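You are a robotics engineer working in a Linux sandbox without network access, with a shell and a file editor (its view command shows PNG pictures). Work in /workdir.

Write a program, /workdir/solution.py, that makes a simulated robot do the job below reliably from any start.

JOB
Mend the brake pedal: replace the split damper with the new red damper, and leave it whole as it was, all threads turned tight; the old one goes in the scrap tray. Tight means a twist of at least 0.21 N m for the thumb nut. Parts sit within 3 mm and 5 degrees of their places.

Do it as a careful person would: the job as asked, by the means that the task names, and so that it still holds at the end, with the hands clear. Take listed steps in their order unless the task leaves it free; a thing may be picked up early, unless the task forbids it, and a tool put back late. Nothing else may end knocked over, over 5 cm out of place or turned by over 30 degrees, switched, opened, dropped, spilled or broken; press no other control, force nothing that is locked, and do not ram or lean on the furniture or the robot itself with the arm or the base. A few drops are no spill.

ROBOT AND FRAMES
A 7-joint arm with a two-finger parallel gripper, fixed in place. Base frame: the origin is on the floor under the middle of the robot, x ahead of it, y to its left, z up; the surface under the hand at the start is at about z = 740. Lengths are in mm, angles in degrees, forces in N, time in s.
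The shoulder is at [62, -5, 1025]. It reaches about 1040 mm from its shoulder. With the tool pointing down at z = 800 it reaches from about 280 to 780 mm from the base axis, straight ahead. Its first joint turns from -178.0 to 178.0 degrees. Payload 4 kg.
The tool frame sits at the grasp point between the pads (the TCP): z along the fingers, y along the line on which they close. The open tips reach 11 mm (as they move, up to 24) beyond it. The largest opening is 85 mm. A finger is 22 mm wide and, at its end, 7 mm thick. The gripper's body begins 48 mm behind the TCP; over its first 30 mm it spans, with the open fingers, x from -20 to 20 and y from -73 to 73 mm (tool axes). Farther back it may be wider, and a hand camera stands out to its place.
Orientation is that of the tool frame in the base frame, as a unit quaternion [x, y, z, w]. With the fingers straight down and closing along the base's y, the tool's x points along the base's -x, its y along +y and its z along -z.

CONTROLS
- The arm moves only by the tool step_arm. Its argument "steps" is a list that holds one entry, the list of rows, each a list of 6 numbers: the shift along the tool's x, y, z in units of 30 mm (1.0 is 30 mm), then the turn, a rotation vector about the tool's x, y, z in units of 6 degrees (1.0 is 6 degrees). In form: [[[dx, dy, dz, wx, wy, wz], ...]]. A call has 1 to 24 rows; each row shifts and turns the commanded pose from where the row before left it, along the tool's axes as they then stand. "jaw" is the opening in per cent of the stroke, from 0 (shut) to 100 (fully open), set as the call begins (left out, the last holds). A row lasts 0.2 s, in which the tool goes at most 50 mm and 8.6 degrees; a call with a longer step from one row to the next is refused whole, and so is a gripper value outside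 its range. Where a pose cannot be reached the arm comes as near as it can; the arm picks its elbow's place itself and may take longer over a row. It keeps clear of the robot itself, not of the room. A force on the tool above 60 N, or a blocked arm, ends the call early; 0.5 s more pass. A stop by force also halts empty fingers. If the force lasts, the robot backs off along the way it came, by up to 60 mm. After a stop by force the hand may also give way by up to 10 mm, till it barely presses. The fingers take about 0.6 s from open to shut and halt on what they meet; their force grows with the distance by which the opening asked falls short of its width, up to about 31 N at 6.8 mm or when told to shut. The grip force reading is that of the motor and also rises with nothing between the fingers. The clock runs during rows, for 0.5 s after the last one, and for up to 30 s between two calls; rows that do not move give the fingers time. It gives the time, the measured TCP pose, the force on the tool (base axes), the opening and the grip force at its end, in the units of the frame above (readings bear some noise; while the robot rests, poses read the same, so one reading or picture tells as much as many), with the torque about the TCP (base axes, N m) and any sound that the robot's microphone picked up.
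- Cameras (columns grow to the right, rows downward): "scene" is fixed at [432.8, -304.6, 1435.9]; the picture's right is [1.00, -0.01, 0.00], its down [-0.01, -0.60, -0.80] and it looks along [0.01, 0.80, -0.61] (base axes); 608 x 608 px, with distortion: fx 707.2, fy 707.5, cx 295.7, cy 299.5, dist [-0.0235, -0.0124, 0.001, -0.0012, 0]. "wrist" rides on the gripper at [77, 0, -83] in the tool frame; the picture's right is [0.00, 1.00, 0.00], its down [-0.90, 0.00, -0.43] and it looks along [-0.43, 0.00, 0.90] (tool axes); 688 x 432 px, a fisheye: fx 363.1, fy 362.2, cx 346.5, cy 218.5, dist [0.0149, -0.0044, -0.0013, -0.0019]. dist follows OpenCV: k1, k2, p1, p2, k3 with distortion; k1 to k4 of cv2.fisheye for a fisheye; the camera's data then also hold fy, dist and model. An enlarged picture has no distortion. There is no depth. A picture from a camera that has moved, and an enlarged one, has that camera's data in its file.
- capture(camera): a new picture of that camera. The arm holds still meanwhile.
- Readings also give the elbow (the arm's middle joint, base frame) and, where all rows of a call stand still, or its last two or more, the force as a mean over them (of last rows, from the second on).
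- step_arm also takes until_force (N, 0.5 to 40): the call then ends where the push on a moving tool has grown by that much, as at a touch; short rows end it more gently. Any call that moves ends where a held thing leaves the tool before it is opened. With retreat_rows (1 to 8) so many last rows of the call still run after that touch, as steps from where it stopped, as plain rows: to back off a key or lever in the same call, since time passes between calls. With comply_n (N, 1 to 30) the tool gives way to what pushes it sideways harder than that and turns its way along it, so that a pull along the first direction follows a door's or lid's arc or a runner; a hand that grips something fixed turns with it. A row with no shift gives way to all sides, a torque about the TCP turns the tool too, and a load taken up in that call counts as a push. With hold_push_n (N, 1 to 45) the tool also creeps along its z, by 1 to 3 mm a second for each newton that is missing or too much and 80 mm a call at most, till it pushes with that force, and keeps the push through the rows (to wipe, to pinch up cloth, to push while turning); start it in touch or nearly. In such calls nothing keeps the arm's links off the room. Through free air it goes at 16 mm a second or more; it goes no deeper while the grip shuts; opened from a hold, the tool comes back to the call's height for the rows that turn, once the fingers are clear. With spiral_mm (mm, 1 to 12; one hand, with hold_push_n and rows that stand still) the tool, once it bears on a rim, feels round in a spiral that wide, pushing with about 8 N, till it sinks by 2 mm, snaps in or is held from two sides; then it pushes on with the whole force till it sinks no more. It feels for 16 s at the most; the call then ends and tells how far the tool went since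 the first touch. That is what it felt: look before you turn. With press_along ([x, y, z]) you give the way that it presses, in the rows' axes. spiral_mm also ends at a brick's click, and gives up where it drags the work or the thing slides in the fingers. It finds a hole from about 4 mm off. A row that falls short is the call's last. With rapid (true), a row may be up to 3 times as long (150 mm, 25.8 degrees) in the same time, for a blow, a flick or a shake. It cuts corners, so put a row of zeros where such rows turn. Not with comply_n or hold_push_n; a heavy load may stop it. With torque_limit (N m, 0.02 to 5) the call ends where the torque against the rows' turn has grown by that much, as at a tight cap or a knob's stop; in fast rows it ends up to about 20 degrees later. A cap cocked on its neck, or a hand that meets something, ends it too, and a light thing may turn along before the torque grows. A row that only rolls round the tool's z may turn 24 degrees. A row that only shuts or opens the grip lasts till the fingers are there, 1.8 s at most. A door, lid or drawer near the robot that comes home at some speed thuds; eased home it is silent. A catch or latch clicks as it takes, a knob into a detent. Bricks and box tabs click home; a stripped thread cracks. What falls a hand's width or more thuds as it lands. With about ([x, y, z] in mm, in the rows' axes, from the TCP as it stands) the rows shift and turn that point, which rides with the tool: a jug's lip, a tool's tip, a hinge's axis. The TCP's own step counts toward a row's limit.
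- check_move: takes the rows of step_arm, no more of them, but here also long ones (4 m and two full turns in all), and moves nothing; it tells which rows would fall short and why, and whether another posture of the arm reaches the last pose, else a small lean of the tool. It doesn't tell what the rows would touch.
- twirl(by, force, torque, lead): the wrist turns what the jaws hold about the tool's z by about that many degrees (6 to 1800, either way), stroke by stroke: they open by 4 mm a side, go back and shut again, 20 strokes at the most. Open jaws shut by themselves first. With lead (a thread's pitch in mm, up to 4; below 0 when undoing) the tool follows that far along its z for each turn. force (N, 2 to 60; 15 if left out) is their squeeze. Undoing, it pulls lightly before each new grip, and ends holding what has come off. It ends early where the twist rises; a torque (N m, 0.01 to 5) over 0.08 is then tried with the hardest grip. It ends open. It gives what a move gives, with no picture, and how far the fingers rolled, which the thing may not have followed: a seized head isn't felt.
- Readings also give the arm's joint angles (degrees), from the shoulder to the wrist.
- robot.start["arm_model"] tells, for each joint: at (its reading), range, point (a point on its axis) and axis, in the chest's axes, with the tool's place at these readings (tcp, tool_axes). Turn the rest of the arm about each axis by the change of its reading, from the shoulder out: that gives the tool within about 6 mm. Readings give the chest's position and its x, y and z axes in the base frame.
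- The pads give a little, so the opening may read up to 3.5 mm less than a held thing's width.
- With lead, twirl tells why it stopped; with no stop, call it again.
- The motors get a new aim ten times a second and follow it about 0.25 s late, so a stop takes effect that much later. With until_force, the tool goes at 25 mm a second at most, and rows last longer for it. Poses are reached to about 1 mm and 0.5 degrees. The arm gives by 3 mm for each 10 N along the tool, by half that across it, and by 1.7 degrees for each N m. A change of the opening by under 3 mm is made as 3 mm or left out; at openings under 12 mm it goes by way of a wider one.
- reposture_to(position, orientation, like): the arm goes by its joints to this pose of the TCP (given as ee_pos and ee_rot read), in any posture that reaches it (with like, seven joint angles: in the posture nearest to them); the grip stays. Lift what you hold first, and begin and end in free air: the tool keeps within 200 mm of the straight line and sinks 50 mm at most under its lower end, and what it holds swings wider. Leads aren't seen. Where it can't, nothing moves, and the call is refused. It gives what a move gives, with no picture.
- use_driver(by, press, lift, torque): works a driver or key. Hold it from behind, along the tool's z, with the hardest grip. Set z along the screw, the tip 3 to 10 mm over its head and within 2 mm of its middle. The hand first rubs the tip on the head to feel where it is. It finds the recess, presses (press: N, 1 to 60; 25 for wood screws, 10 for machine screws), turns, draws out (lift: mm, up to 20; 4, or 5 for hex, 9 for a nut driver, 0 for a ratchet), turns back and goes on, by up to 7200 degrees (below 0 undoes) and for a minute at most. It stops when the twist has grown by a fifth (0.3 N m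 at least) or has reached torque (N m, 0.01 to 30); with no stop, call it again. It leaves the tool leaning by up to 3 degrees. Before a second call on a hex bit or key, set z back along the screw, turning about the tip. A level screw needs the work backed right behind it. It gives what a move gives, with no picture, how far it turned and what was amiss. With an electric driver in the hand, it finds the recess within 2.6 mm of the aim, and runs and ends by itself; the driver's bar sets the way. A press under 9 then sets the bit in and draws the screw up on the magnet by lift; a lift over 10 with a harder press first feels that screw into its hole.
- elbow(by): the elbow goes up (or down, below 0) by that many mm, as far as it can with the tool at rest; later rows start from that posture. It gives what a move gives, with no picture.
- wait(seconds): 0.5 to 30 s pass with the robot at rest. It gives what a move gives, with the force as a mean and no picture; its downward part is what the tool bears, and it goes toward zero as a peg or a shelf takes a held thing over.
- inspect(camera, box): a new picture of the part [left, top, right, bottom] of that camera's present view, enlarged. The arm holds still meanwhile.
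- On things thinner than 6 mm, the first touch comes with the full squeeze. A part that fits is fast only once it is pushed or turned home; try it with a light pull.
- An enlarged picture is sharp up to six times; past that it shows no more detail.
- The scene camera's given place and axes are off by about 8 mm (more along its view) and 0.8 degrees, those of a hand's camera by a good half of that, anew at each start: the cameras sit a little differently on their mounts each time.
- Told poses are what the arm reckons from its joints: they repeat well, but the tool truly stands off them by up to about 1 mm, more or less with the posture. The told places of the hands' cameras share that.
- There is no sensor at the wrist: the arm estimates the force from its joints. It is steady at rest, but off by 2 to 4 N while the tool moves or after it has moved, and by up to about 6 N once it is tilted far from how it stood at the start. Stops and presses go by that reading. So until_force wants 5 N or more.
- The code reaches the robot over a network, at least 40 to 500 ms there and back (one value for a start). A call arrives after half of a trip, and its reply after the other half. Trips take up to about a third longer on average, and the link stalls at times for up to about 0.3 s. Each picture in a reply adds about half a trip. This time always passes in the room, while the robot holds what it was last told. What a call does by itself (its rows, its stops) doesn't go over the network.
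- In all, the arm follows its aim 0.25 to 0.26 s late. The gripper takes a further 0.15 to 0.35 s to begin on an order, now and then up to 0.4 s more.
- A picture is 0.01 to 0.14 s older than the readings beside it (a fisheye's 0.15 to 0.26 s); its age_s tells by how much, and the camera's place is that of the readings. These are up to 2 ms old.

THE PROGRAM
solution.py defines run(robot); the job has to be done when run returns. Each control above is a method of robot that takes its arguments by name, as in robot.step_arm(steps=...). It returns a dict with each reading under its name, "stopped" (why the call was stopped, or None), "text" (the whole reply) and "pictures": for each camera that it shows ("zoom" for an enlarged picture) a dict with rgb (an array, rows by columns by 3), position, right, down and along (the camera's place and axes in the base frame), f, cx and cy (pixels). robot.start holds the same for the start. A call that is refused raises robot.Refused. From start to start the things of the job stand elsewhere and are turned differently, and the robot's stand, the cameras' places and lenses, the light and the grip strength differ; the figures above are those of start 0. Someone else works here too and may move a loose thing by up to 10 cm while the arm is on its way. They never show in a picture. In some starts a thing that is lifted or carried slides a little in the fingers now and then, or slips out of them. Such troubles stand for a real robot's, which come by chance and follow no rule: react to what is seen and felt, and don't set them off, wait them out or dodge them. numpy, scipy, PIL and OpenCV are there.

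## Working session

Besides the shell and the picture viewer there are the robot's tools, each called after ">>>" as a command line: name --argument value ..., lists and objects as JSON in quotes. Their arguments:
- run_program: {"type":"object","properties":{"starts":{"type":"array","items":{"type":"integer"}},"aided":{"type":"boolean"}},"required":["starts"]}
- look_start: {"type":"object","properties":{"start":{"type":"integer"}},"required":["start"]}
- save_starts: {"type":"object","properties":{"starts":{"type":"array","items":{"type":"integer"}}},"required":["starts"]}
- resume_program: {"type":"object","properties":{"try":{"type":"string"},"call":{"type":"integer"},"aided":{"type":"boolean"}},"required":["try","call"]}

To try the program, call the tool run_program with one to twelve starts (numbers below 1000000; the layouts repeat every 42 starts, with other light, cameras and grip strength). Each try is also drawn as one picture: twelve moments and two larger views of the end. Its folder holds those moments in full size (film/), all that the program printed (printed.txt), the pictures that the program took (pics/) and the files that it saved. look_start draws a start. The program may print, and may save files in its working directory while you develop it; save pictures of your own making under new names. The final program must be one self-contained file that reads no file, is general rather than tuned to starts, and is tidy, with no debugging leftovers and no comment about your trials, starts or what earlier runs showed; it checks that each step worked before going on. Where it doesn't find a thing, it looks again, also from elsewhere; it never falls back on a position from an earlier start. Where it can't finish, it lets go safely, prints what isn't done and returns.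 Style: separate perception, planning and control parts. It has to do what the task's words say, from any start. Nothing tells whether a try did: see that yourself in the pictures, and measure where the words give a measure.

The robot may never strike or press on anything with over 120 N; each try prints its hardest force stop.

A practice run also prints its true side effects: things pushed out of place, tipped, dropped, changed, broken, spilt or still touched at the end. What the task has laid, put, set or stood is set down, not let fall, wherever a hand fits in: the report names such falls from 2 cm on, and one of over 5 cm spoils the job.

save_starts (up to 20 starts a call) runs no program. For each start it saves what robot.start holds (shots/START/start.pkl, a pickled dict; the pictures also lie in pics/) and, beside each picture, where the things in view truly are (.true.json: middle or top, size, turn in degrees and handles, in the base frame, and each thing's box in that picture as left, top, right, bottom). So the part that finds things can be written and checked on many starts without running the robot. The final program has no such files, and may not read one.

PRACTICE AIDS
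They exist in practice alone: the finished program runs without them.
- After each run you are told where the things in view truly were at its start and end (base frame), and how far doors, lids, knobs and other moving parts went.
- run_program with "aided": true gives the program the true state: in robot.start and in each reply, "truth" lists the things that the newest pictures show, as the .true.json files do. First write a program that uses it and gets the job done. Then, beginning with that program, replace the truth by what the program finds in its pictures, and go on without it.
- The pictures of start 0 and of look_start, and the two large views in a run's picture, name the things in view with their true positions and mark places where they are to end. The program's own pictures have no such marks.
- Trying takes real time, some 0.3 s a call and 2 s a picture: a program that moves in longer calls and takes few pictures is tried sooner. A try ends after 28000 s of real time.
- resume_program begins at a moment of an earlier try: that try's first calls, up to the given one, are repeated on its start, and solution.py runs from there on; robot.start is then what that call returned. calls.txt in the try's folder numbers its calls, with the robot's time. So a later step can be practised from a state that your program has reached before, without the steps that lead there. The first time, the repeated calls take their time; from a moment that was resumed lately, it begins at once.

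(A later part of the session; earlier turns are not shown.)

```bash
cd /workdir && cat src/d_perception.py
```

```text
# ======================================================================================
# Perception
# ======================================================================================

def ramp(values, zero_at, one_at):
    return np.clip((values - zero_at) / (one_at - zero_at), 0.0, 1.0)


def neutral(red, blue):
    return ramp(np.hypot(red - 0.2, blue - 0.15), 0.19, 0.11)


# How much a tone is like each colour. A tone is log(R/G), log(B/G) and log(G), each
# less the table's value, which takes out the exposure and the colour cast.
COLOURS = {
    "table": lambda red, blue, light: ramp(np.hypot(red, blue), 0.17, 0.09),
    "black": lambda red, blue, light: neutral(red, blue) * ramp(light, -0.1, -0.35),
    "silver": lambda red, blue, light: neutral(red, blue) * ramp(light, -0.5, -0.25),
    "red": lambda red, blue, light: ramp(red, 0.55, 0.8) * ramp(blue, -0.5, -0.25),
    "brown": lambda red, blue, light: (ramp(red, 0.33, 0.48) * ramp(red, 1.0, 0.85)
                                       * ramp(blue, -0.4, -0.2)),
    "yellow": lambda red, blue, light: ramp(blue, -0.15, -0.4),
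    "blue": lambda red, blue, light: ramp(blue - red, 0.15, 0.4),
}


class Camera:
    """The fisheye on the hand. The mount is its true shift and turn from the told pose,
    in the camera's own axes."""

    def __init__(self, data, mount=np.zeros(6)):
        told_axes = np.array([data["right"], data["down"], data["along"]], float)
        self.data = data
        self.eye = np.array(data["position"], float) + mount[:3] @ told_axes
        self.axes = Rotation.from_rotvec(mount[3:], degrees=True).as_matrix() @ told_axes

    def project(self, points):
        data = self.data
        local = (points - self.eye) @ self.axes.T
        off_axis = np.hypot(local[..., 0], local[..., 1]) + 1e-9
        angle = np.minimum(np.arctan2(off_axis, local[..., 2]), 1.35)
        bent = angle * np.polyval([*data["dist"][::-1], 1.0], angle ** 2)
        return (local[..., :2] * (bent / off_axis)[..., None] * (data["f"], data["fy"])
                + (data["cx"], data["cy"]))

    def project_outline(self, points, strokes):
        """Pixels, unit normals and pixel lengths of short strokes through the points."""
        pixels = self.project(points)
        along = self.project(points + strokes) - pixels
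        return pixels, unit(along)[..., ::-1] * (1, -1), np.linalg.norm(along, axis=-1)

    def pixel_size(self, point):
        return np.linalg.norm(point - self.eye) / self.data["f"]


def lookup(image, pixels):
    """The image's values at these pixels, interpolated; zero outside it."""
    flat = pixels.reshape(-1, 2).astype(np.float32)
    padded = np.pad(flat, ((0, 1024 - len(flat) % 1024), (0, 0))).reshape(-1, 1024, 2)
    values = cv2.remap(image, padded, None, cv2.INTER_LINEAR)
    return values.reshape(-1, *image.shape[2:])[:len(flat)].reshape(
        pixels.shape[:-1] + image.shape[2:])


class Picture:
    """A hand camera picture, and which of its pixels give a free view."""

    def __init__(self, data, mount=np.zeros(6)):
        self.camera = Camera(data, mount)
        self.smooth = cv2.GaussianBlur(np.asarray(data["rgb"], np.float32), (0, 0), 0.8)
        self.free = np.zeros(self.smooth.shape[:2], np.float32)
        self.free[2:-2, 2:-2] = 1.0

    @cached_property
    def tones(self):
        red, green, blue = np.moveaxis(np.log(self.smooth + 6.0), -1, 0)
        tones = np.dstack([red - green, blue - green, green])
        greenish = tones[(np.maximum(red, blue) < green - 0.03) & (green > 4.0)]
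        if len(greenish) == 0:
            return tones
        table = np.median(greenish, axis=0)
        nearest = np.argsort(level_distance(greenish, table))[:len(greenish) // 2 + 1]
        return tones - np.median(greenish[nearest], axis=0)

    @cached_property
    def shades(self):
        """The colour channels on a scale on which edges are about equally plain in
        light and in shade."""
        return np.sqrt(self.smooth / 255.0)

    def hide(self, points, margin=4):
        """Leaves out what the convex hull of these points covers."""
        hull = cv2.convexHull(np.round(self.camera.project(points)).astype(np.int32))
        cv2.fillConvexPoly(self.free, hull, 0.0)
        cv2.polylines(self.free, [hull], True, 0.0, 2 * margin)

    def sees(self, points):
        return lookup(self.free, self.camera.project(points)) > 0.99

    def likeness(self, colour, points):
        """How much the points look like that colour, from 0 to 1; 0 where hidden."""
        pixels = self.camera.project(points)
        tones = np.moveaxis(lookup(self.tones, pixels), -1, 0)
        return COLOURS[colour](*tones) * lookup(self.free, pixels)

    def edge_support(self, points, strokes, span):
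        """The share of an outline, or of each of several, that lies within the span
        (pixels) of a change of colour."""
        pixels, normals, lengths = self.camera.project_outline(points, strokes)
        change = np.linalg.norm(lookup(self.shades, pixels + span * normals)
                                - lookup(self.shades, pixels - span * normals), axis=-1)
        support = change / (change + 0.05) * lookup(self.free, pixels)
        return (support * lengths).sum(axis=-1) / lengths.sum(axis=-1)

    def find_edges(self, pixels, normals, reach):
        """How far along each normal the plainest edge lies, and how far to trust it."""
        step = 0.5
        offsets = np.arange(-reach - 1.0, reach + 1.01, step)
        profile = lookup(self.shades, pixels[:, None] + offsets[:, None] * normals[:, None])
        slopes = np.linalg.norm(profile[:, 2:] - profile[:, :-2], axis=-1)
        nearness = 1.0 - 0.4 * (offsets[2:-2] / reach) ** 2
        best = (slopes[:, 1:-1] * nearness).argmax(axis=1) + 1
        before, peak, after = (slopes[np.arange(len(best)), best + k] for k in (-1, 0, 1))
        between = np.clip((after - before) / (2 * (2 * peak - before - after) + 1e-9), -1, 1)
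        trust = peak / (peak + 0.03) * (lookup(self.free, pixels) > 0.99)
        return offsets[best + 1] + step * between, trust


def fit_outline(picture, outline, values, reach):
    """Adjusts the values (in mm or degrees) until outline(values), a pair of points and
    strokes, lies on the picture's edges. They start within reach (pixels) of them."""
    values = np.array(values, float)
    for share in (1.0, 0.6, 0.35):
        points, strokes = outline(values)
        pixels, normals, lengths = picture.camera.project_outline(points, strokes)
        offsets, trust = picture.find_edges(pixels, normals, max(1.5, round(share * reach)))
        trust = trust * lengths / lengths.mean()
        slopes = np.stack([((picture.camera.project(outline(values + 0.01 * nudge)[0])
                             - pixels) * normals).sum(axis=1) / 0.01
                           for nudge in np.eye(len(values))], axis=1)
        trust[np.abs(slopes).max(axis=1) > 20.0] = 0.0      # the point changed rims
        weights = trust
        for _ in range(6):
            normal_matrix = slopes.T @ (weights[:, None] * slopes) + 0.02 * np.eye(len(values))
            change = np.linalg.solve(normal_matrix, slopes.T @ (weights * offsets))
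            weights = trust / (1.0 + ((offsets - slopes @ change) / 0.7) ** 2)
        values += change
    return values


def ring_outline(part, centres, axis, eye, count=32):
    """The silhouette of a part at one centre or at several, as points and strokes."""
    centres = centres[..., None, :]
    across = unit(np.cross(axis, (0.6, 0.0, 0.8) if abs(axis[2]) > 0.7 else UP))
    spokes = circle(1.0, count) @ np.array([across, np.cross(axis, across), axis])
    sight = centres - eye
    near_end = -np.sign(sight @ axis)
    ends = np.where((spokes * sight).sum(axis=-1) > -part.radius, near_end, -near_end)
    rims = centres + part.radius * spokes + ends[..., None] * part.height / 2 * axis
    sides = np.repeat([-1.0, 1.0], 4)[:, None] * unit(np.cross(axis, sight))
    stations = np.tile([-0.36, -0.12, 0.12, 0.36], 2)[:, None] * part.height * axis
    flanks = centres + part.radius * sides + stations
    strokes = np.concatenate([np.cross(axis, spokes) * np.pi * part.diameter / count,
                              np.tile(axis * part.height / 4, (8, 1))])
    return np.concatenate([rims, flanks], axis=-2), strokes


def circle_outline(centres, radius, count=24):
    spokes = circle(radius, count)
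    return centres[..., None, :] + spokes, np.cross(UP, spokes) * 2 * np.pi / count


def box_outline(placement, box, eye):
    """The silhouette of a box that stands on the table, as points and strokes."""
    x_from, x_to, y_from, y_to, top_z = box
    corners = placement.to_room([(x_from, y_from, 0), (x_to, y_from, 0),
                                 (x_to, y_to, 0), (x_from, y_to, 0)])
    points, strokes = [], []
    for start, end in zip(corners, np.roll(corners, -1, axis=0)):
        faces_eye = np.cross(end - start, UP) @ (eye - start) > 0
        shares = np.linspace(0.08, 0.92, 14)[:, None]
        points.append(start + shares * (end - start) + (TABLE_Z if faces_eye else top_z) * UP)
        strokes.append(np.tile((end - start) / 14, (14, 1)))
    return np.concatenate(points), np.concatenate(strokes)


def border(box, margin, z):
    """Points round the ground plan of a box, by the margin outside it."""
    x_from, x_to, y_from, y_to, _ = box
    return np.concatenate([
        lattice(np.linspace(x_from + 15, x_to - 15, 5), (y_from - margin, y_to + margin), z),
        lattice((x_from - margin, x_to + margin), (y_from + 15, y_to - 15), z)])


# Patterns: the colours that points of a thing, in its own frame, should show.
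PEDAL_PATTERN = (("black", border(PEDAL_PLATE, -8, PLATE_Z)),
                 ("table", border(PEDAL_PLATE, 12, TABLE_Z)),
                 ("silver", np.array([(-150 - 10 * k, 0, TABLE_Z + 52 + 8 * k)
                                      for k in range(8)], float)))
TRAY_PATTERN = (("red", border(TRAY_BODY, -7, TRAY_RIM_Z - 8)),
                ("red", lattice((-30, 0, 30), (-25, 25), TRAY_FLOOR_Z)),
                ("table", border(TRAY_BODY, 12, TRAY_RIM_Z - 12)))


def find_box(picture, pattern, box, turns, centre, reach):
    """The placement near the centre that best shows the pattern, fitted to the box's
    edges, with its score from 0 to 1."""
    def scores(origins, turn):
        return np.prod([picture.likeness(colour, origins[:, None] + turned(points, turn))
                        .mean(axis=1) for colour, points in pattern], axis=0) ** (1 / 3)

    def best_of(origins_at, turns):
        options = [(scores(origins_at(turn), turn), turn) for turn in turns]
        values, turn = max(options, key=lambda option: option[0].max())
        return origins_at(turn)[values.argmax()], turn

    middles = places_around(at_height(centre, 0.0), reach, 10.0)
    patches = middles[:, None] + circle(22.0, 6) + PLATE_Z * UP
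    middles = middles[picture.likeness(pattern[0][0], patches).mean(axis=1) > 0.45]
    if len(middles) == 0:
        return None, 0.0
    middle_in_box = np.array([(box[0] + box[1]) / 2, 0.0, 0.0])
    origin, turn = best_of(lambda turn: middles - turned(middle_in_box, turn), turns)
    origin, turn = best_of(lambda _: places_around(origin, 12.0, 3.0),
                           turn + np.arange(-6.0, 6.1, 1.5))

    def placed(values):
        return Placement(at_height(values, 0.0), values[2])

    eye = picture.camera.eye
    placement = placed(fit_outline(picture, lambda values: box_outline(placed(values), box, eye),
                                   [*origin[:2], turn],
                                   7.0 / picture.camera.pixel_size(at_height(origin, TABLE_Z))))
    return placement, float(scores(placement.origin[None], placement.turn)[0])


def find_pedal(picture, centre, reach):
    return find_box(picture, PEDAL_PATTERN, PEDAL_PLATE, np.arange(0, 360, 7.5), centre, reach)


def find_tray(picture, centre, reach):
    return find_box(picture, TRAY_PATTERN, TRAY_BODY, np.arange(0, 180, 10.0), centre, reach)


def find_rod_tip(picture, near, reach):
    """The rod's tip, a light disc in a dark ring, near that place; None if not seen."""
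    places = places_around(at_height(near, ROD_TIP_Z), reach, 0.5)

    def light(radius):
        pixels = picture.camera.project(places[:, None] + circle(radius, 16))
        return lookup(picture.tones, pixels)[..., 2]

    contrast = light(ROD_TIP_RADIUS - 1.0) - light(ROD_TIP_RADIUS + 0.8)
    scores = np.sort(contrast, axis=1)[:, 2:8].mean(axis=1) * picture.sees(places)
    if scores.max() < 0.1:
        return None
    values = fit_outline(
        picture, lambda values: circle_outline(at_height(values, ROD_TIP_Z), ROD_TIP_RADIUS),
        places[scores.argmax(), :2], 1.5)
    return at_height(values, ROD_TIP_Z)


def calibrate_mount(sightings, tip_guess):
    """The camera's mount and the rod tip's place that best explain the tip's pixels.
    The sightings are pairs of a picture's data and a pixel. Also gives the misses."""
    def misses(values):
        tip = at_height(values[6:], ROD_TIP_Z)
        return np.array([Camera(data, values[:6]).project(tip) - pixel
                         for data, pixel in sightings])

    def residuals(values):
        return np.concatenate([misses(values).ravel() / 0.5,
                               values[:6] / (3.0, 3.0, 7.0, 0.35, 0.35, 0.35)])

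    values = least_squares(residuals, [*np.zeros(6), *tip_guess[:2]],
                           loss="soft_l1", f_scale=2.0).x
    return values[:6], at_height(values[6:], ROD_TIP_Z), np.linalg.norm(misses(values), axis=1)


def ring_scores(picture, part, centres, axis, span):
    """How well the part, at each of the centres, explains the picture (0 to 1)."""
    points, strokes = ring_outline(part, centres, axis, picture.camera.eye)
    inside = points + 0.15 * (centres[:, None] - points)
    return (picture.likeness(part.colour, inside).mean(axis=1)
            * picture.edge_support(points, strokes, span))


def find_part(picture, part, feet, step):
    """The part, standing or lying on one of these places (a lattice of that step), with
    its score from 0 to 1."""
    patches = feet[:, None] + circle(0.7 * part.radius, 8) + part.height / 2 * UP
    feet = feet[picture.likeness(part.colour, patches).mean(axis=1) > 0.15]
    if len(feet) == 0:
        return None, 0.0
    span = max(1.5, 0.8 * step / picture.camera.pixel_size(feet.mean(axis=0)))

    def best_with(axis):
        centres = feet + Ring(part, UP, axis).half_height * UP
        scores = ring_scores(picture, part, centres, axis, span)
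        return Ring(part, centres[scores.argmax()], axis), scores.max()

    lying, _ = max((best_with(direction(turn)) for turn in np.arange(0.0, 180.0, 15.0)),
                   key=lambda found: found[1])
    fits = [fit_ring(picture, ring, span + 1.5) for ring in (best_with(UP)[0], lying)]
    return max(((ring, ring_scores(picture, part, ring.centre[None], ring.axis, 1.2)[0])
                for ring in fits), key=lambda found: found[1])


def fit_ring(picture, ring, reach):
    """The ring, shifted and turned at its height to lie on the picture's edges."""
    def moved(values):
        return Ring(ring.part, ring.centre + at_height(values, 0.0), turned(ring.axis, values[2]))

    def outline(values):
        trial = moved(values)
        return ring_outline(ring.part, trial.centre, trial.axis, picture.camera.eye)

    return moved(fit_outline(picture, outline, np.zeros(3), reach))
```

```bash
cd /workdir && cat src/e_planning.py src/f_control.py
```

```text
# ======================================================================================
# Planning
# ======================================================================================

SHOULDER = np.array([60.0, 0.0, 1025.0])
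UPPER_ARM, FOREARM = 421.0, 314.0
TRAVEL_Z = ROD_TIP_Z + 49.0      # TCP height at which hand and part pass over the pedal
RING_TILT = 40.0                 # lets the rod pass the palm, and the camera see down the bore
HOVER = 70.0                     # height above a grip from which it is aimed


def within_reach(pose):
    """Whether the arm, with its elbow about upward, takes this pose with room to spare
    in its joints and without stretching its wrist straight."""
    wrist = pose.to_room(WRIST_IN_TOOL) - SHOULDER
    span = np.linalg.norm(wrist)
    if not 265.0 < span < UPPER_ARM + FOREARM - 4.0:
        return False
    outward = wrist / span
    upward = unit(UP - outward[2] * outward)
    along = (UPPER_ARM ** 2 - FOREARM ** 2 + span ** 2) / (2 * span)
    swivels = direction(np.array([0.0, -25.0, 25.0]))[:, :2] @ [upward, np.cross(outward, upward)]
    forearms = unit(wrist - along * outward - np.sqrt(UPPER_ARM ** 2 - along ** 2) * swivels)
    _, jaw_line, fingers = pose.axes.T
    bend = np.degrees(np.arccos(forearms[0] @ fingers))
    rolls = np.degrees(np.arccos(unit(np.cross(fingers, forearms)) @ jaw_line))
    return 14.0 < bend < 112.0 and rolls.min() < 163.0 and abs(pose.swing) + abs(pose.tilt) < 165.0


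def easy_heading(place):
    """The heading that keeps a tilted hand clear of the robot's body and its wrist bent."""
    return azimuth_of(place) + np.interp(level_distance(place), (350.0, 520.0), (95.0, 65.0))


def awkwardness(place, heading, tilt):
    """By how many degrees a heading departs from the easy one or from its mirror image."""
    swing = nearest_turn(heading + (180.0 if tilt < 0 else 0.0) - azimuth_of(place), 0.0)
    return abs(abs(swing) - easy_heading(place) + azimuth_of(place)) + (25.0 if swing < 0 else 0.0)


def overhead_view(place, offset=0.0):
    """The pose at travel height from which the camera looks straight down on the place,
    or on a point by the offset short of it, so that a held part doesn't hide it."""
    heading = easy_heading(place)
    pose = pose_placing(CAMERA_IN_TOOL, place - offset * direction(heading), heading, RING_TILT)
    return pose.at_height(TRAVEL_Z)


def survey_view(azimuth, radius):
    return pose_placing(CAMERA_IN_TOOL, radius * direction(azimuth) + (TABLE_Z + 450.0) * UP,
                        azimuth, 30.0)


def calibration_views(tip):
    """Views of the rod's tip from several sides, heights and places in the picture."""
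    outward = azimuth_of(tip)
    upright = [Pose(tip + turned(offset, outward), swing, 0.0)
               for swing, offset in ((-80, (-15, 0, 50)), (0, (-15, 0, 50)), (0, (-70, 60, 90)),
                                     (90, (-70, -45, 70)), (90, (-15, 0, 50)))]
    tilted = [pose_placing(CAMERA_IN_TOOL, tip + height * UP, easy_heading(tip), RING_TILT)
              for height in (260.0, 165.0)]
    return [pose for pose in upright + tilted if within_reach(pose)]


@dataclass(frozen=True, eq=False)
class Hold:
    """How a part sits between the fingers: the ring in the tool frame, its width between
    the pads, and the tilt of the hand at which it is to be set down."""
    ring: Ring
    width: float
    resting_tilt: float

    @property
    def part(self):
        return self.ring.part

    def ring_at(self, pose):
        return Ring(self.part, pose.to_room(self.ring.centre), pose.axes @ self.ring.axis)

    def resting_on(self, foot, heading):
        """The pose at which the part rests with its foot on that place."""
        at_origin = self.ring_at(Pose(np.zeros(3), heading, self.resting_tilt))
        return pose_at(foot - at_origin.foot, heading, self.resting_tilt)

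    def found_at(self, centre, pose):
        """This hold, with the part's centre where it was seen at that pose."""
        return replace(self, ring=replace(self.ring, centre=(centre - pose.position) @ pose.axes))


@dataclass(frozen=True, eq=False)
class Grip:
    """A way to take a part: the pose, the opening to come down with, and the hold."""
    pose: Pose
    opening: float
    hold: Hold

    @property
    def suits_rod(self):
        return (self.hold.ring_at(self.pose).upright
                and self.pose.tilt == rod_tilt(self.hold.part))


def rod_tilt(part):
    return 0.0 if part is NUT else RING_TILT


def make_grip(ring, heading, tilt, spare=22.0):
    """The grip on a ring that keeps the pads just off what it rests on. A lying ring
    taken with a tilt is held so that it stands once the hand has tipped by 90 degrees."""
    part, axes = ring.part, tool_axes(heading, tilt)
    by_its_ends = abs(ring.axis @ axes[:, 1]) > 0.7
    width = part.height if by_its_ends else part.diameter
    side = -1.0 if tilt < 0 else 1.0
    ahead = side * direction(heading)
    low_corner = np.array([-side * PAD_HALF_WIDTH, 0.0, fingertip_reach(width)])
    slope = np.radians(abs(tilt))
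    lift = 0.13 * part.height if ring.upright else 2.0
    if tilt == 0:
        behind = PAD_HALF_WIDTH
    elif ring.upright:
        behind = min(PAD_HALF_WIDTH, min(lift, 2.5) / np.tan(slope))
    else:
        behind = 2 * PAD_HALF_WIDTH * np.cos(slope) + 2.5 - part.height / 2
    pose = pose_placing(low_corner, ring.foot - behind * ahead + lift * UP, heading, tilt)
    in_tool = Ring(part, (ring.centre - pose.position) @ axes, ring.axis @ axes)
    resting_tilt = tilt if ring.upright or tilt == 0 else tilt - side * 90.0
    return Grip(pose, width + spare, Hold(in_tool, width, resting_tilt))


class GroundMap:
    """Where bare table has been seen, on a lattice round the robot."""
    STEP, EXTENT = 5.0, 1200.0

    def __init__(self):
        ticks = np.arange(-self.EXTENT, self.EXTENT + 1, self.STEP)
        self.points = lattice(ticks, ticks, TABLE_Z).reshape(len(ticks), len(ticks), 3)
        self.seen_bare = np.zeros(self.points.shape[:2], bool)
        self.room = self.edge_gap = self.tall_gap = None

    def add(self, picture):
        near = level_distance(self.points, picture.camera.eye) < 700.0
        self.seen_bare[near] |= picture.likeness("table", self.points[near]) > 0.5

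    def digest(self, known_blocks):
        """Works out the room round each cell, and how far it is from the table's edge and
        from tall things. Whatever is large and neither bare nor known counts as tall."""
        def disc(diameter):
            return cv2.getStructuringElement(cv2.MORPH_ELLIPSE, (int(diameter / self.STEP),) * 2)

        def distance_from(cells):
            return cv2.distanceTransform(np.uint8(cells == 0), cv2.DIST_L2, 5) * self.STEP

        bare = cv2.morphologyEx(np.uint8(self.seen_bare), cv2.MORPH_CLOSE, disc(15))
        _, labels, stats, _ = cv2.connectedComponentsWithStats(
            cv2.morphologyEx(bare, cv2.MORPH_OPEN, disc(15)))
        bare = np.uint8(labels == 1 + stats[1:, cv2.CC_STAT_AREA].argmax())
        table = cv2.fillConvexPoly(np.zeros_like(bare), cv2.convexHull(cv2.findNonZero(bare)), 1)
        known = np.any([block.gap_in_plan(self.points) < 25.0 for block in known_blocks], axis=0)
        tall = cv2.morphologyEx(np.uint8((table > bare) & ~known), cv2.MORPH_OPEN, disc(45))
        self.room = distance_from(bare == 0)
        self.edge_gap = distance_from((table == 0) & ~known)
        self.tall_gap = distance_from(tall)

    def read(self, layer, points):
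        return lookup(layer, (points[..., 1::-1] + self.EXTENT) / self.STEP)


class Bench:
    """What is known of the table and the things on it."""

    def __init__(self):
        self.ground = GroundMap()
        self.pedal = None
        self.tray = None
        self.stack = [SPLIT_DAMPER, *UPPER_RINGS, NUT]      # on the rod, from the bottom up
        self.loose = {}                                     # part -> its ring, where last seen

    @property
    def rod_tip(self):
        return at_height(self.pedal.origin, ROD_TIP_Z)

    def seat(self, level):
        """The place of the foot of the part at that level of the stack."""
        return at_height(self.pedal.origin, SEAT_Z + sum(p.height for p in self.stack[:level]))

    def fixed_blocks(self):
        blocks = [self.pedal.block(*box) for box in PEDAL_BOXES]
        return blocks + [self.tray.block(*box) for box in TRAY_BOXES if self.tray]

    def blocks(self, without):
        """Everything solid but that part."""
        blocks = self.fixed_blocks() + [Block(self.rod_tip, 0.0, 0.0, 0.0, BORE_RADIUS)]
        if self.stack:
            blocks.append(Block(self.seat(len(self.stack)), 0.0, 0.0, 0.0, 16.0))
        return blocks + [ring.block() for part, ring in self.loose.items() if part is not without]

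    def clearance(self, pose, opening, ring):
        """The least gap between the hand and what rises above the ring's foot."""
        points = pose.to_room(hand_points(opening))
        gaps = [block.gap(points).min() for block in self.blocks(ring.part)
                if block.top[2] > ring.foot[2] + 2.0]
        to_tall = np.maximum(self.ground.read(self.ground.tall_gap, points), points[:, 2] - TALL_Z)
        return min(to_tall.min(), *gaps)

    def resting_places(self, part, centre, reach, step):
        """Lattice points near the centre on which the part might have come to rest."""
        feet = places_around(at_height(centre, TABLE_Z), reach, step)
        feet = feet[(self.ground.read(self.ground.edge_gap, feet) > 0)
                    & (self.ground.read(self.ground.tall_gap, feet) > 0)]
        feet[self.pedal.block(*PEDAL_PLATE).gap_in_plan(feet) < 0, 2] = PLATE_Z
        if self.tray:
            feet[self.tray.block(*TRAY_BODY).gap_in_plan(feet) < 0, 2] = TRAY_FLOOR_Z
        taken = [self.rod_tip] + [ring.centre for other, ring in self.loose.items()
                                  if other is not part]
        return feet[np.min([level_distance(feet, place) for place in taken], axis=0) > 20.0]


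def plan_grip(bench, ring):
    """The best grip on a loose ring, or None. Best is one that suits the rod, or that
    lets a lying ring be stood up; the others only serve to fetch it into the open."""
    if ring.upright:
        ways = [(easy_heading(ring.centre) + turn, tilt) for turn in np.arange(-180.0, 180.0, 6.0)
                for tilt in (RING_TILT, 25.0, 12.0, 0.0)]
    else:
        ways = [(azimuth_of(ring.axis) + turn, tilt) for turn in (0.0, 180.0)
                for tilt in (50.0, -40.0, 0.0)]
        ways += [(azimuth_of(ring.axis) + turn, 0.0) for turn in (90.0, 270.0)]

    def effort(heading, tilt, spare):
        direct = tilt == rod_tilt(ring.part) if ring.upright else tilt != 0
        return awkwardness(ring.centre, heading, tilt) + (0.0 if direct else 150.0) - spare

    best, least_cost = None, np.inf
    for way in sorted(((*way, spare) for way in ways for spare in (22.0, 12.0, 7.0)),
                      key=lambda way: effort(*way)):
        if effort(*way) > least_cost:
            break
        grip = make_grip(ring, *way)
        if within_reach(grip.pose) and within_reach(grip.pose.at_height(TRAVEL_Z)):
            gap = bench.clearance(grip.pose, grip.opening, ring)
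            cost = effort(*way) + 40.0 * max(0.0, 7.0 - gap)
            if gap > 1.0 and cost < least_cost:
                best, least_cost = grip, cost
    return best


def resting_pose(bench, hold, foot):
    """The easiest pose that sets the held part on that place with the hand well clear."""
    headings = easy_heading(foot) + np.arange(-180.0, 180.0, 15.0)
    for heading in sorted(headings, key=lambda h: awkwardness(foot, h, hold.resting_tilt))[:9]:
        pose = hold.resting_on(foot, heading)
        if (within_reach(pose) and within_reach(pose.at_height(TRAVEL_Z))
                and bench.clearance(pose, hold.width + 22.0, hold.ring_at(pose)) > 8.0):
            return pose
    return None


def parking_spots(bench, part):
    """Open places on the table where the part is easy to take again, the handiest first."""
    spots = places_around(at_height(bench.rod_tip, TABLE_Z), 450.0, 20.0)
    ground, radius = bench.ground, level_distance(spots)
    gaps = np.min([block.gap_in_plan(spots) for block in bench.blocks(part)], axis=0)
    edge_gaps = ground.read(ground.edge_gap, spots)
    usable = ((gaps > 55.0) & (ground.read(ground.room, spots) > 40.0) & (edge_gaps > 60.0)
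              & (ground.read(ground.tall_gap, spots) > 70.0) & (radius > 330.0) & (radius < 680.0))
    costs = (level_distance(spots, bench.rod_tip) + 2.0 * np.maximum(0.0, 130.0 - edge_gaps)
             + 2.0 * np.maximum(0.0, np.abs(radius - 510.0) - 110.0))
    for spot in spots[usable][np.argsort(costs[usable])]:
        ring = standing(part, spot)
        grip = make_grip(ring, easy_heading(spot), rod_tilt(part))
        if within_reach(grip.pose) and bench.clearance(grip.pose, grip.opening, ring) > 15.0:
            yield spot


# ======================================================================================
# Control
# ======================================================================================

ROW_SHIFT, ROW_TURN, ROWS_PER_CALL = 30.0, 6.0, 24
STILL_ROW = [0.0] * 6


class Unfinished(Exception):
    """The job cannot be taken any further."""


class Slipped(Exception):
    """The held part has left the fingers."""


class Arm:
    """Moves the arm by poses, works the gripper and takes the hand camera's pictures.

    Rows start from the commanded pose, which no reading gives. So the arm keeps its own
    account of it, the aim, and draws that toward the measured pose after free moves."""

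    def __init__(self, robot):
        self.robot = robot
        self.reading = robot.start
        self.mount = np.zeros(6)
        self.hold = None
        self._aim_at_measured()

    @property
    def position(self):
        return np.array(self.reading["ee_pos"], float)

    @property
    def axes(self):
        return Rotation.from_quat(self.reading["ee_rot"]).as_matrix()

    @property
    def opening(self):
        return float(self.reading["gripper_width"])

    @property
    def measured_pose(self):
        return pose_at(self.position, self.pose.heading, self.pose.tilt, self.pose.swing)

    def _aim_at_measured(self):
        self.aim_position, self.aim_axes = self.position, self.axes
        x, y, z = self.aim_axes.T
        ahead = unit(np.cross(UP, y))
        joints = self.reading["joint angles"]
        swing = joints[0] - joints[2] - joints[4] + joints[6] - azimuth_of(self.position)
        self.pose = pose_at(self.position, azimuth_of(ahead),
                            np.degrees(np.arctan2(z @ ahead, x @ ahead)),
                            np.clip(swing, -120.0, 120.0))

    def _blend_aim(self):
        self.aim_position = self.aim_position + 0.5 * (self.position - self.aim_position)
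        miss = Rotation.from_matrix(self.aim_axes.T @ self.axes).as_rotvec()
        self.aim_axes = self.aim_axes @ Rotation.from_rotvec(0.3 * miss).as_matrix()

    def _step(self, rows, **options):
        self.reading = self.robot.step_arm(steps=[rows], **options)
        stop = self.reading["stopped"]
        if self.hold and "left the tool" in (stop or ""):
            self._aim_at_measured()
            self._let_slip()
        return stop

    def _let_slip(self):
        part, self.hold = self.hold.part, None
        raise Slipped(part.name)

    def _row_to(self, pose):
        """The row that takes the aim to the pose; the aim moves on."""
        shift = (pose.position - self.aim_position) @ self.aim_axes
        turn = Rotation.from_matrix(self.aim_axes.T @ pose.axes).as_rotvec(degrees=True)
        self.aim_position, self.aim_axes, self.pose = pose.position, pose.axes, pose
        return [*map(float, shift / ROW_SHIFT), *map(float, turn / ROW_TURN)]

    def _follow(self, path, **options):
        """Runs along the poses; gives why it stopped, or None."""
        for first in range(0, len(path), ROWS_PER_CALL):
            leg = path[first:first + ROWS_PER_CALL]
            stop = self._step([self._row_to(pose) for pose in leg], **options)
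            if stop:
                return stop
            if np.linalg.norm(self.position - leg[-1].position) > 8.0:
                return "the arm fell short"
        return None

    def move(self, goal, opening=None):
        """Moves through free air, starting and ending softly; gives whether it arrived."""
        start = self.pose
        fine = [start.toward(goal, share) for share in np.linspace(0.0, 1.0, 9)]
        length = sum(np.linalg.norm(b.position - a.position) for a, b in zip(fine, fine[1:]))
        turn = np.hypot(goal.heading - start.heading, goal.tilt - start.tilt)
        shares = np.linspace(0.0, 1.0, 3 + int(max(length / 28.0, turn / 5.2)))[1:]
        path = [start.toward(goal, share) for share in shares ** 2 * (3 - 2 * shares)]
        options = {} if opening is None else {"jaw": jaw_setting(opening)}
        if self._follow(path + [goal], **options):
            self._aim_at_measured()
            return False
        self._blend_aim()
        return True

    def feel_to(self, z, force, row_length=5.0):
        """Moves straight up or down to that height, unless the push on the tool grows by
        the force first; gives whether it did."""
        start = self.pose
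        count = 1 + int(abs(z - start.position[2]) / row_length)
        heights = np.linspace(start.position[2], z, count + 1)[1:]
        stop = self._follow([start.at_height(h) for h in heights], until_force=force)
        if stop and "row's line" in stop:
            self.pose = start.at_height(self.position[2])
            self.aim_position = self.pose.position
        elif stop:
            self._aim_at_measured()
        return stop is not None

    def rise(self):
        if self.pose.position[2] < TRAVEL_Z - 1.0 and not self.move(self.pose.at_height(TRAVEL_Z)):
            raise Unfinished("the arm could not be raised")

    def travel(self, goal, opening=None):
        """Goes up to travel height, across, and down to the goal."""
        self.rise()
        above = goal.at_height(max(goal.position[2], TRAVEL_Z))
        if abs(above.swing - self.pose.swing) > 50.0 and (self.pose.tilt or above.tilt):
            self.move(replace(self.pose.toward(above, 0.5), tilt=0.0))
        if not self.move(above, opening):
            self.reposture(above.raised(60.0))
            if not self.move(above, opening):
                raise Unfinished("the arm does not reach a place it has to go to")
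        if above.position[2] > goal.position[2] and not self.move(goal):
            raise Unfinished("the arm was held up on its way down")

    def reposture(self, goal):
        """Goes to the goal by its joints, into the posture with the elbow up."""
        self.reading = self.robot.reposture_to(
            position=goal.position.tolist(),
            orientation=Rotation.from_matrix(goal.axes).as_quat().tolist(),
            like=[azimuth_of(goal.position), 15.0, 0.0, 95.0, 0.0, 60.0, float(goal.swing)])
        self._aim_at_measured()

    def raise_elbow(self):
        if abs(self.reading["joint angles"][2]) > 30.0:
            self.reading = self.robot.elbow(by=300.0)
            self._aim_at_measured()

    def set_opening(self, opening):
        self._step([STILL_ROW], jaw=jaw_setting(opening))
        self._step([STILL_ROW])

    def grip(self, hold):
        """Closes on a part, on rubber only so far that it stays round; gives whether the
        fingers have stopped at the part's width."""
        self.set_opening(hold.width - 1.7 if hold.part.rubber else 0.0)
        caught = abs(self.opening - hold.width) < 2.2 and self.reading["grasp_force"] > 1.0
        self.hold = hold if caught else None
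        return caught

    def check_hold(self):
        if self.opening < self.hold.width - 4.0:
            self._let_slip()

    def release(self, opening):
        self.hold = None
        self.set_opening(opening)

    def twirl(self, by, torque):
        """Turns the nut under the fingers; gives how far, and why it stopped."""
        self.reading = self.robot.twirl(by=by, force=20.0, torque=torque,
                                        lead=float(np.copysign(THREAD_PITCH, by)))
        self._aim_at_measured()
        return abs(self.reading.get("fingers rolled", 0.0)), self.reading["stopped"] or ""

    def look(self):
        """A picture from the hand camera, with the fingers left out."""
        picture = Picture(self.robot.capture(camera="wrist")["pictures"]["wrist"], self.mount)
        for piece in finger_pieces(min(self.opening, FULL_OPENING)):
            picture.hide(self.position + piece @ self.axes.T)
        return picture


def jaw_setting(opening):
    """The gripper's order, in per cent, for an opening in mm."""
    return float(np.clip(100.0 * (opening - 0.3) / FULL_OPENING, 0.0, 100.0))
```

```bash
cd /workdir; cat dev/rec.py dev/build.py dev/load.py; cat dev/t_plan.py; ls; ls runs
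```

```text
import json as _json
class Recorder:
    def __init__(s, robot):
        s._r=robot; s.start=robot.start; s.Refused=robot.Refused; s._f=open('rec.jsonl','w'); s._n=0; s._log('start',{},robot.start); s.label=''
    def _log(s,name,kw,r):
        d={k:v for k,v in r.items() if k not in('pictures',)}
        d['pictures']={c:{k:v for k,v in p.items() if k!='rgb'} for c,p in r['pictures'].items()}
        d['call']=name; d['n']=s._n; d['kw']={k:(v if k!='steps' else len(v[0])) for k,v in kw.items()}; d['label']=getattr(s,'label','')
        s._f.write(_json.dumps(d,default=lambda o:o.tolist() if hasattr(o,"tolist") else None)+'\n'); s._f.flush(); s._n+=1
    def __getattr__(s,name):
        f=getattr(s._r,name)
        def g(**kw):
            r=f(**kw); s._log(name,kw,r); return r
        return g
import builtins as _b
_logf=open('log.txt','w')
def print(*a,**k): _b.print(*a,file=_logf,flush=True)
import glob,sys,types
def source(upto='z'):
    return ''.join(open(f).read() for f in sorted(glob.glob('/workdir/src/*.py')) if f.split('/')[-1][0]<=upto)
def module(upto='z'):
    open('/tmp/sol_mod.py','w').write(source(upto)); sys.path.insert(0,'/tmp')
    import importlib; return importlib.import_module('sol_mod')
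if __name__=='__main__':
    s=source().rstrip('\n')+'\n'
    for extra in sys.argv[1:]: s+='\n'+open(extra).read()
    open('/workdir/solution.py','w').write(s); print(len(s.splitlines()),'lines')
import json,glob,cv2,numpy as np
def load(d,images=True):
    recs=[json.loads(l) for l in open(d+'/rec.jsonl')]
    files={c:sorted(glob.glob(f'{d}/pics/*_{c}.png')) for c in('scene','wrist','zoom')}
    idx={c:0 for c in files}
    for r in recs:
        for c,p in r['pictures'].items():
            p['file']=files[c][idx[c]]; idx[c]+=1
            for k in('position','right','down','along','dist'):
                if k in p: p[k]=np.array(p[k])
            if images: p['rgb']=cv2.imread(p['file'])[:,:,::-1].copy()
    return recs
def rgb(p):
    if 'rgb' not in p: p['rgb']=cv2.imread(p['file'])[:,:,::-1].copy()
    return p
def truth(r,name):
    return [t for t in r.get('truth',[]) if t['name']==name and 'centre' in t]
def sheet(ims,n,out):
    h=max(i.shape[0] for i in ims);w=max(i.shape[1] for i in ims)
    ims=[cv2.copyMakeBorder(np.ascontiguousarray(i),0,h-i.shape[0],0,w-i.shape[1],0) for i in ims]
    while len(ims)%n: ims.append(ims[0]*0)
    cv2.imwrite(out,np.vstack([np.hstack(ims[k:k+n]) for k in range(0,len(ims),n)])[:,:,::-1])
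from t_calib import *
S=build.module('e'); import importlib; importlib.reload(S)
ims=[]
for d in ['runs/015_start%d'%i for i in (0,9,15,20,25,38,3,13)]+['runs/014_start5']:
    R=pictures(d); T={t['name']:t for t in R[0]['truth'] if 'centre' in t}; tt=[t for t in R[0]['truth'] if 'top' in t][0]; rod=np.array(T['thumb nut']['centre']); red=np.array(T['red damper']['centre'])
    B=S.Bench(); B.pedal=S.Placement(S.at_height(rod,0),T['brake pedal']['yaw']); B.tray=S.Placement(S.at_height(tt['top'],0),tt['yaw'])
    t0=time.time()
    Ps=[pic(r) for r in R if r.get('label') in('survey','calib') and r['call']=='capture']
    for P in Ps: B.ground.add(P)
    B.ground.digest(B.fixed_blocks()); t1=time.time()
    B.stack=[]
    ring=S.Ring(S.RED_DAMPER,red,S.UP if '25' not in d else S.direction(147.)); B.loose[S.RED_DAMPER]=ring
    g=S.plan_grip(B,ring); t2=time.time()
    print(d,'map %.1fs grip %.1fs'%(t1-t0,t2-t1),g and (round(g.pose.swing),g.pose.tilt,g.opening,g.suits_rod,round(B.clearance(g.pose,g.opening,ring),1)),len(S.calibration_views(B.rod_tip)))
    G=B.ground; im=np.zeros(G.room.shape+(3,),np.uint8); im[G.edge_gap>0]=(90,90,90); im[G.room>0]=(60,140,80); im[G.tall_gap==0]=(255,255,255)
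    for b in B.blocks(None): im[b.gap_in_plan(G.points)<0]=(0,0,200)
    for p in [S.NUT,*S.UPPER_RINGS[::-1]]:
        sp=next(S.parking_spots(B,p),None)
        if sp is None: print('no spot'); continue
        B.loose[p]=S.standing(p,sp); im[B.loose[p].block().gap_in_plan(G.points)<0]=(255,255,0)
    g=S.plan_grip(B,ring); print('   after parking',g and (round(g.pose.swing),g.pose.tilt,g.opening,g.suits_rod),'%.1fs'%(time.time()-t2))
    im[ring.block().gap_in_plan(G.points)<0]=(255,0,0); im[238:243,238:243]=255
    ims.append(cv2.resize(im[::-1,::-1][:300,:340],None,fx=1.5,fy=1.5,interpolation=cv2.INTER_NEAREST))
sheet(ims,3,'view/a.png')
dev
lib0.py
mont.py
mp.py
ms.py
ov.py
pics
proto.py
protolib.py
runs
shots
solution.py
src
start0
tab.py
view
004_start8
005_start8
006_start8
007_start8
008_start8
009_start8
010_start8
011_start8
012_start11
012_start7
013_start0
013_start10
013_start13
013_start15
013_start20
013_start25
013_start3
013_start30
013_start37
013_start38
013_start5
013_start9
014_start5
015_start0
015_start10
015_start13
015_start15
015_start20
015_start25
015_start3
015_start30
015_start37
015_start38
015_start9
```

```bash
cd /workdir && cat dev/collect.py; cat dev/t_calib.py; cat dev/t_ring.py
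```

```text
def pose_of(r): return np.array(r['ee_pos'],float), Rotation.from_quat(r['ee_rot']).as_matrix()
class Mover:
    def __init__(s,robot):
        s.r=robot; s.last=robot.start; s.p,s.R=pose_of(s.last)
        s.pose=Pose(s.p,nearest_turn(azimuth_of(s.R[:,0]),azimuth_of(s.p)+s.last['joint angles'][6]))
    def go(s,g,**kw):
        a=s.pose
        n=int(max(1,np.ceil(np.linalg.norm(g.position-a.position)/40),np.ceil((np.hypot(g.heading-a.heading,g.tilt-a.tilt))/8)))
        rows=[]
        for i in range(1,n+1):
            w=a.toward(g,i/n); R=w.axes
            rows.append([float(v) for v in np.r_[s.R.T@(w.position-s.p)/30,np.degrees(Rotation.from_matrix(s.R.T@R).as_rotvec())/6]]); s.p,s.R=w.position,R
        rows+=[[0]*6]*2
        for k in range(0,len(rows),24): s.last=s.r.step_arm(steps=[rows[k:k+24]],**kw)
        s.pose=g; p,R=pose_of(s.last)
        e=np.linalg.norm(p-g.position)
        print(np.round(g.position),round(g.heading-azimuth_of(g.position)),g.tilt,'err %.1f %.1f'%(e,np.degrees(Rotation.from_matrix(R.T@s.R).magnitude())),np.round(s.last['joint angles']).astype(int),s.last['stopped'] or '')
        if e>3: s.p,s.R=p,R
    def snap(s,lab):
        s.r.label=lab; return s.r.capture(camera='wrist')
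def run(robot):
    robot=Recorder(robot); m=Mover(robot)
    T={t['name']:t for t in robot.start['truth'] if 'centre' in t}
    nut=np.array(T['thumb nut']['centre'])+[0,0,7]; red=np.array(T['red damper']['centre'])
    tray=np.array([t for t in robot.start['truth'] if 'top' in t][0]['top'])
    rad=azimuth_of(nut); r=np.hypot(*nut[:2]); CAM=np.array([77.,0,-83])
    for da,rr in ((-30,480),(-5,min(max(r,430),540))):
        m.go(pose_placing(CAM,at_height(rr*direction(rad+da),1190),rad+da,25),jaw=100); m.snap('survey')
    work=rad+np.interp(r,[350,520],[100,65])
    for h,t,pt in [(rad-80,0,(0,0,55)),(rad,0,(0,0,55)),(rad,0,(50,60,110)),(rad+90,0,(0,0,55)),(rad+90,0,(30,-60,70)),(work,40,(-60,0,130)),(work,40,(-30,0,45))]:
        m.go(pose_placing(np.array(pt,float),nut,h,t)); m.snap('calib')
    m.go(m.pose.at_height(1000))
    rr=np.hypot(*red[:2]); h=azimuth_of(red)+np.interp(rr,[350,520],[100,65])
    g=pose_placing(CAM,red+[0,0,300],h,40); m.go(g.at_height(1000)); m.go(g); m.snap('red')
    if level_distance(red,nut)>200: m.go(g.raised(-110)); m.snap('rednear')
    m.go(m.pose.at_height(1000))
    rr=np.hypot(*tray[:2]); h=azimuth_of(tray)+np.interp(rr,[350,520],[100,65])
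    g=pose_placing(CAM,tray+[0,0,300],h,40); m.go(g.at_height(1000)); m.go(g); m.snap('tray')
import sys,glob,time; sys.path.insert(0,'dev')
from load import *; import build
S=build.module('d'); from scipy.spatial.transform import Rotation as Rot
np.set_printoptions(precision=2,suppress=True,linewidth=200)
def pictures(d):
    R=load(d); last=R[0]
    for r in R:
        if 'ee_pos' in r: last=r
        if 'wrist' in r['pictures']:
            r['pose']=(np.array(last['ee_pos']),Rot.from_quat(last['ee_rot']).as_matrix(),last['gripper_width'])
    return R
def pic(r,mount=np.zeros(6),hand=True):
    P=S.Picture(r['pictures']['wrist'],mount); p,A,w=r['pose']
    if hand:
        for q in S.finger_pieces(min(w,85)): P.hide(p+q@A.T)
    return P
if __name__=='__main__':
  for d in sorted(glob.glob('runs/015_start*'))+['runs/014_start5']:
    R=pictures(d); T={t['name']:t for t in R[0]['truth'] if 'centre' in t}; tt=[t for t in R[0]['truth'] if 'top' in t][0]; rod=np.array(T['thumb nut']['centre'])
    print(d)
    for r in R:
        if r.get('label')=='survey' and r['call']=='capture':
            P=pic(r); t0=time.time(); pl,s=S.find_pedal(P,P.camera.eye,550); t1=time.time(); tr,s2=S.find_tray(P,P.camera.eye,550)
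            print('  pedal %.2f'%s,pl and (pl.origin[:2]-rod[:2],round(S.nearest_turn(pl.turn-T['brake pedal']['yaw'],0),1)),'%.1fs'%(t1-t0),' tray %.2f'%s2,tr and (tr.origin[:2]-tt['top'][:2],round((tr.turn-tt['yaw']+90)%180-90,1)))
    sg=[]
    for r in R:
        if r.get('label')=='calib' and r['call']=='capture':
            P=pic(r); tip=S.find_rod_tip(P,rod,12)
            if tip is not None: sg.append((P.camera.data,P.camera.project(tip)))
    if len(sg)>3:
        m,tip,miss=S.calibrate_mount(sg,rod); print('  mount',m,'tip err',tip[:2]-rod[:2],'miss',miss)
from t_calib import *
import pickle
def draw(P,ring,lab,size=120,sc=1.5):
    im=P.camera.data['rgb'].copy()
    im=cv2.resize(im,None,fx=sc,fy=sc,interpolation=cv2.INTER_CUBIC)
    pts,_=S.ring_outline(ring.part,ring.centre,ring.axis,P.camera.eye)
    for u,v in (P.camera.project(pts)+.5)*sc-.5: cv2.circle(im,(int(u*16),int(v*16)),8,(255,255,255),-1,cv2.LINE_AA,4)
    u,v=(P.camera.project(ring.centre)+.5)*sc-.5
    im=cv2.getRectSubPix(im,(int(size*sc),int(size*sc)),(float(u),float(v))); cv2.putText(im,lab,(2,12),0,.4,(255,255,0),1); return im
if __name__=='__main__':
  ims=[]
  for d in ['runs/015_start%d'%i for i in (0,9,15,20,25,38)]+['runs/014_start5']:
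    R=pictures(d); T={t['name']:t for t in R[0]['truth'] if 'centre' in t}; rod=np.array(T['thumb nut']['centre']); red=np.array(T['red damper']['centre'])
    sg=[]
    for r in R:
        if r.get('label')=='calib' and r['call']=='capture':
            P=pic(r); tip=S.find_rod_tip(P,rod,12); sg.append((P.camera.data,P.camera.project(tip)))
    m,tip,miss=S.calibrate_mount(sg,rod)
    for r in R:
        if r.get('label') in('survey','red','rednear') and r['call']=='capture':
            P=pic(r,m); z=749 if red[2]>756 else 740
            if not P.sees(red): continue
            t0=time.time(); ring,s=S.find_part(P,S.RED_DAMPER,S.places_around(np.r_[red[:2]+[3,4],z],45,2.5),2.5)
            print(d[-7:],r['label'],'%.2f'%s,ring and (ring.centre-red,ring.upright,round(S.azimuth_of(ring.axis))),'%.2fs'%(time.time()-t0))
            if ring: ims.append(draw(P,ring,'%s %.2f'%(d[-2:],s)))
  parts={'040':S.RED_DAMPER,'046':S.UPPER_RINGS[0],'052':S.UPPER_RINGS[1],'058':S.UPPER_RINGS[2],'064':S.UPPER_RINGS[3],'070':S.UPPER_RINGS[4],'008':S.NUT}
  for f in sorted(glob.glob('runs/008_start8/snap_*')):
    n=f.split('snap_')[1][:3]; r=pickle.load(open(f,'rb')); P=S.Picture(r['pictures']['wrist'])
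    if n in parts:
        ring,s=S.find_part(P,parts[n],S.places_around(S.at_height(P.camera.eye,740),100 if n=='008' else 30,2.5),2.5); print(n,'%.2f'%s,ring and ring.upright)
        if ring: ims.append(draw(P,ring,'%s %.2f'%(n,s)))
    if 'overrod' in f:
        print(n,'tip',S.find_rod_tip(P,np.array([523,18,0]),10))
  sheet(ims,9,'view/a.png')
```

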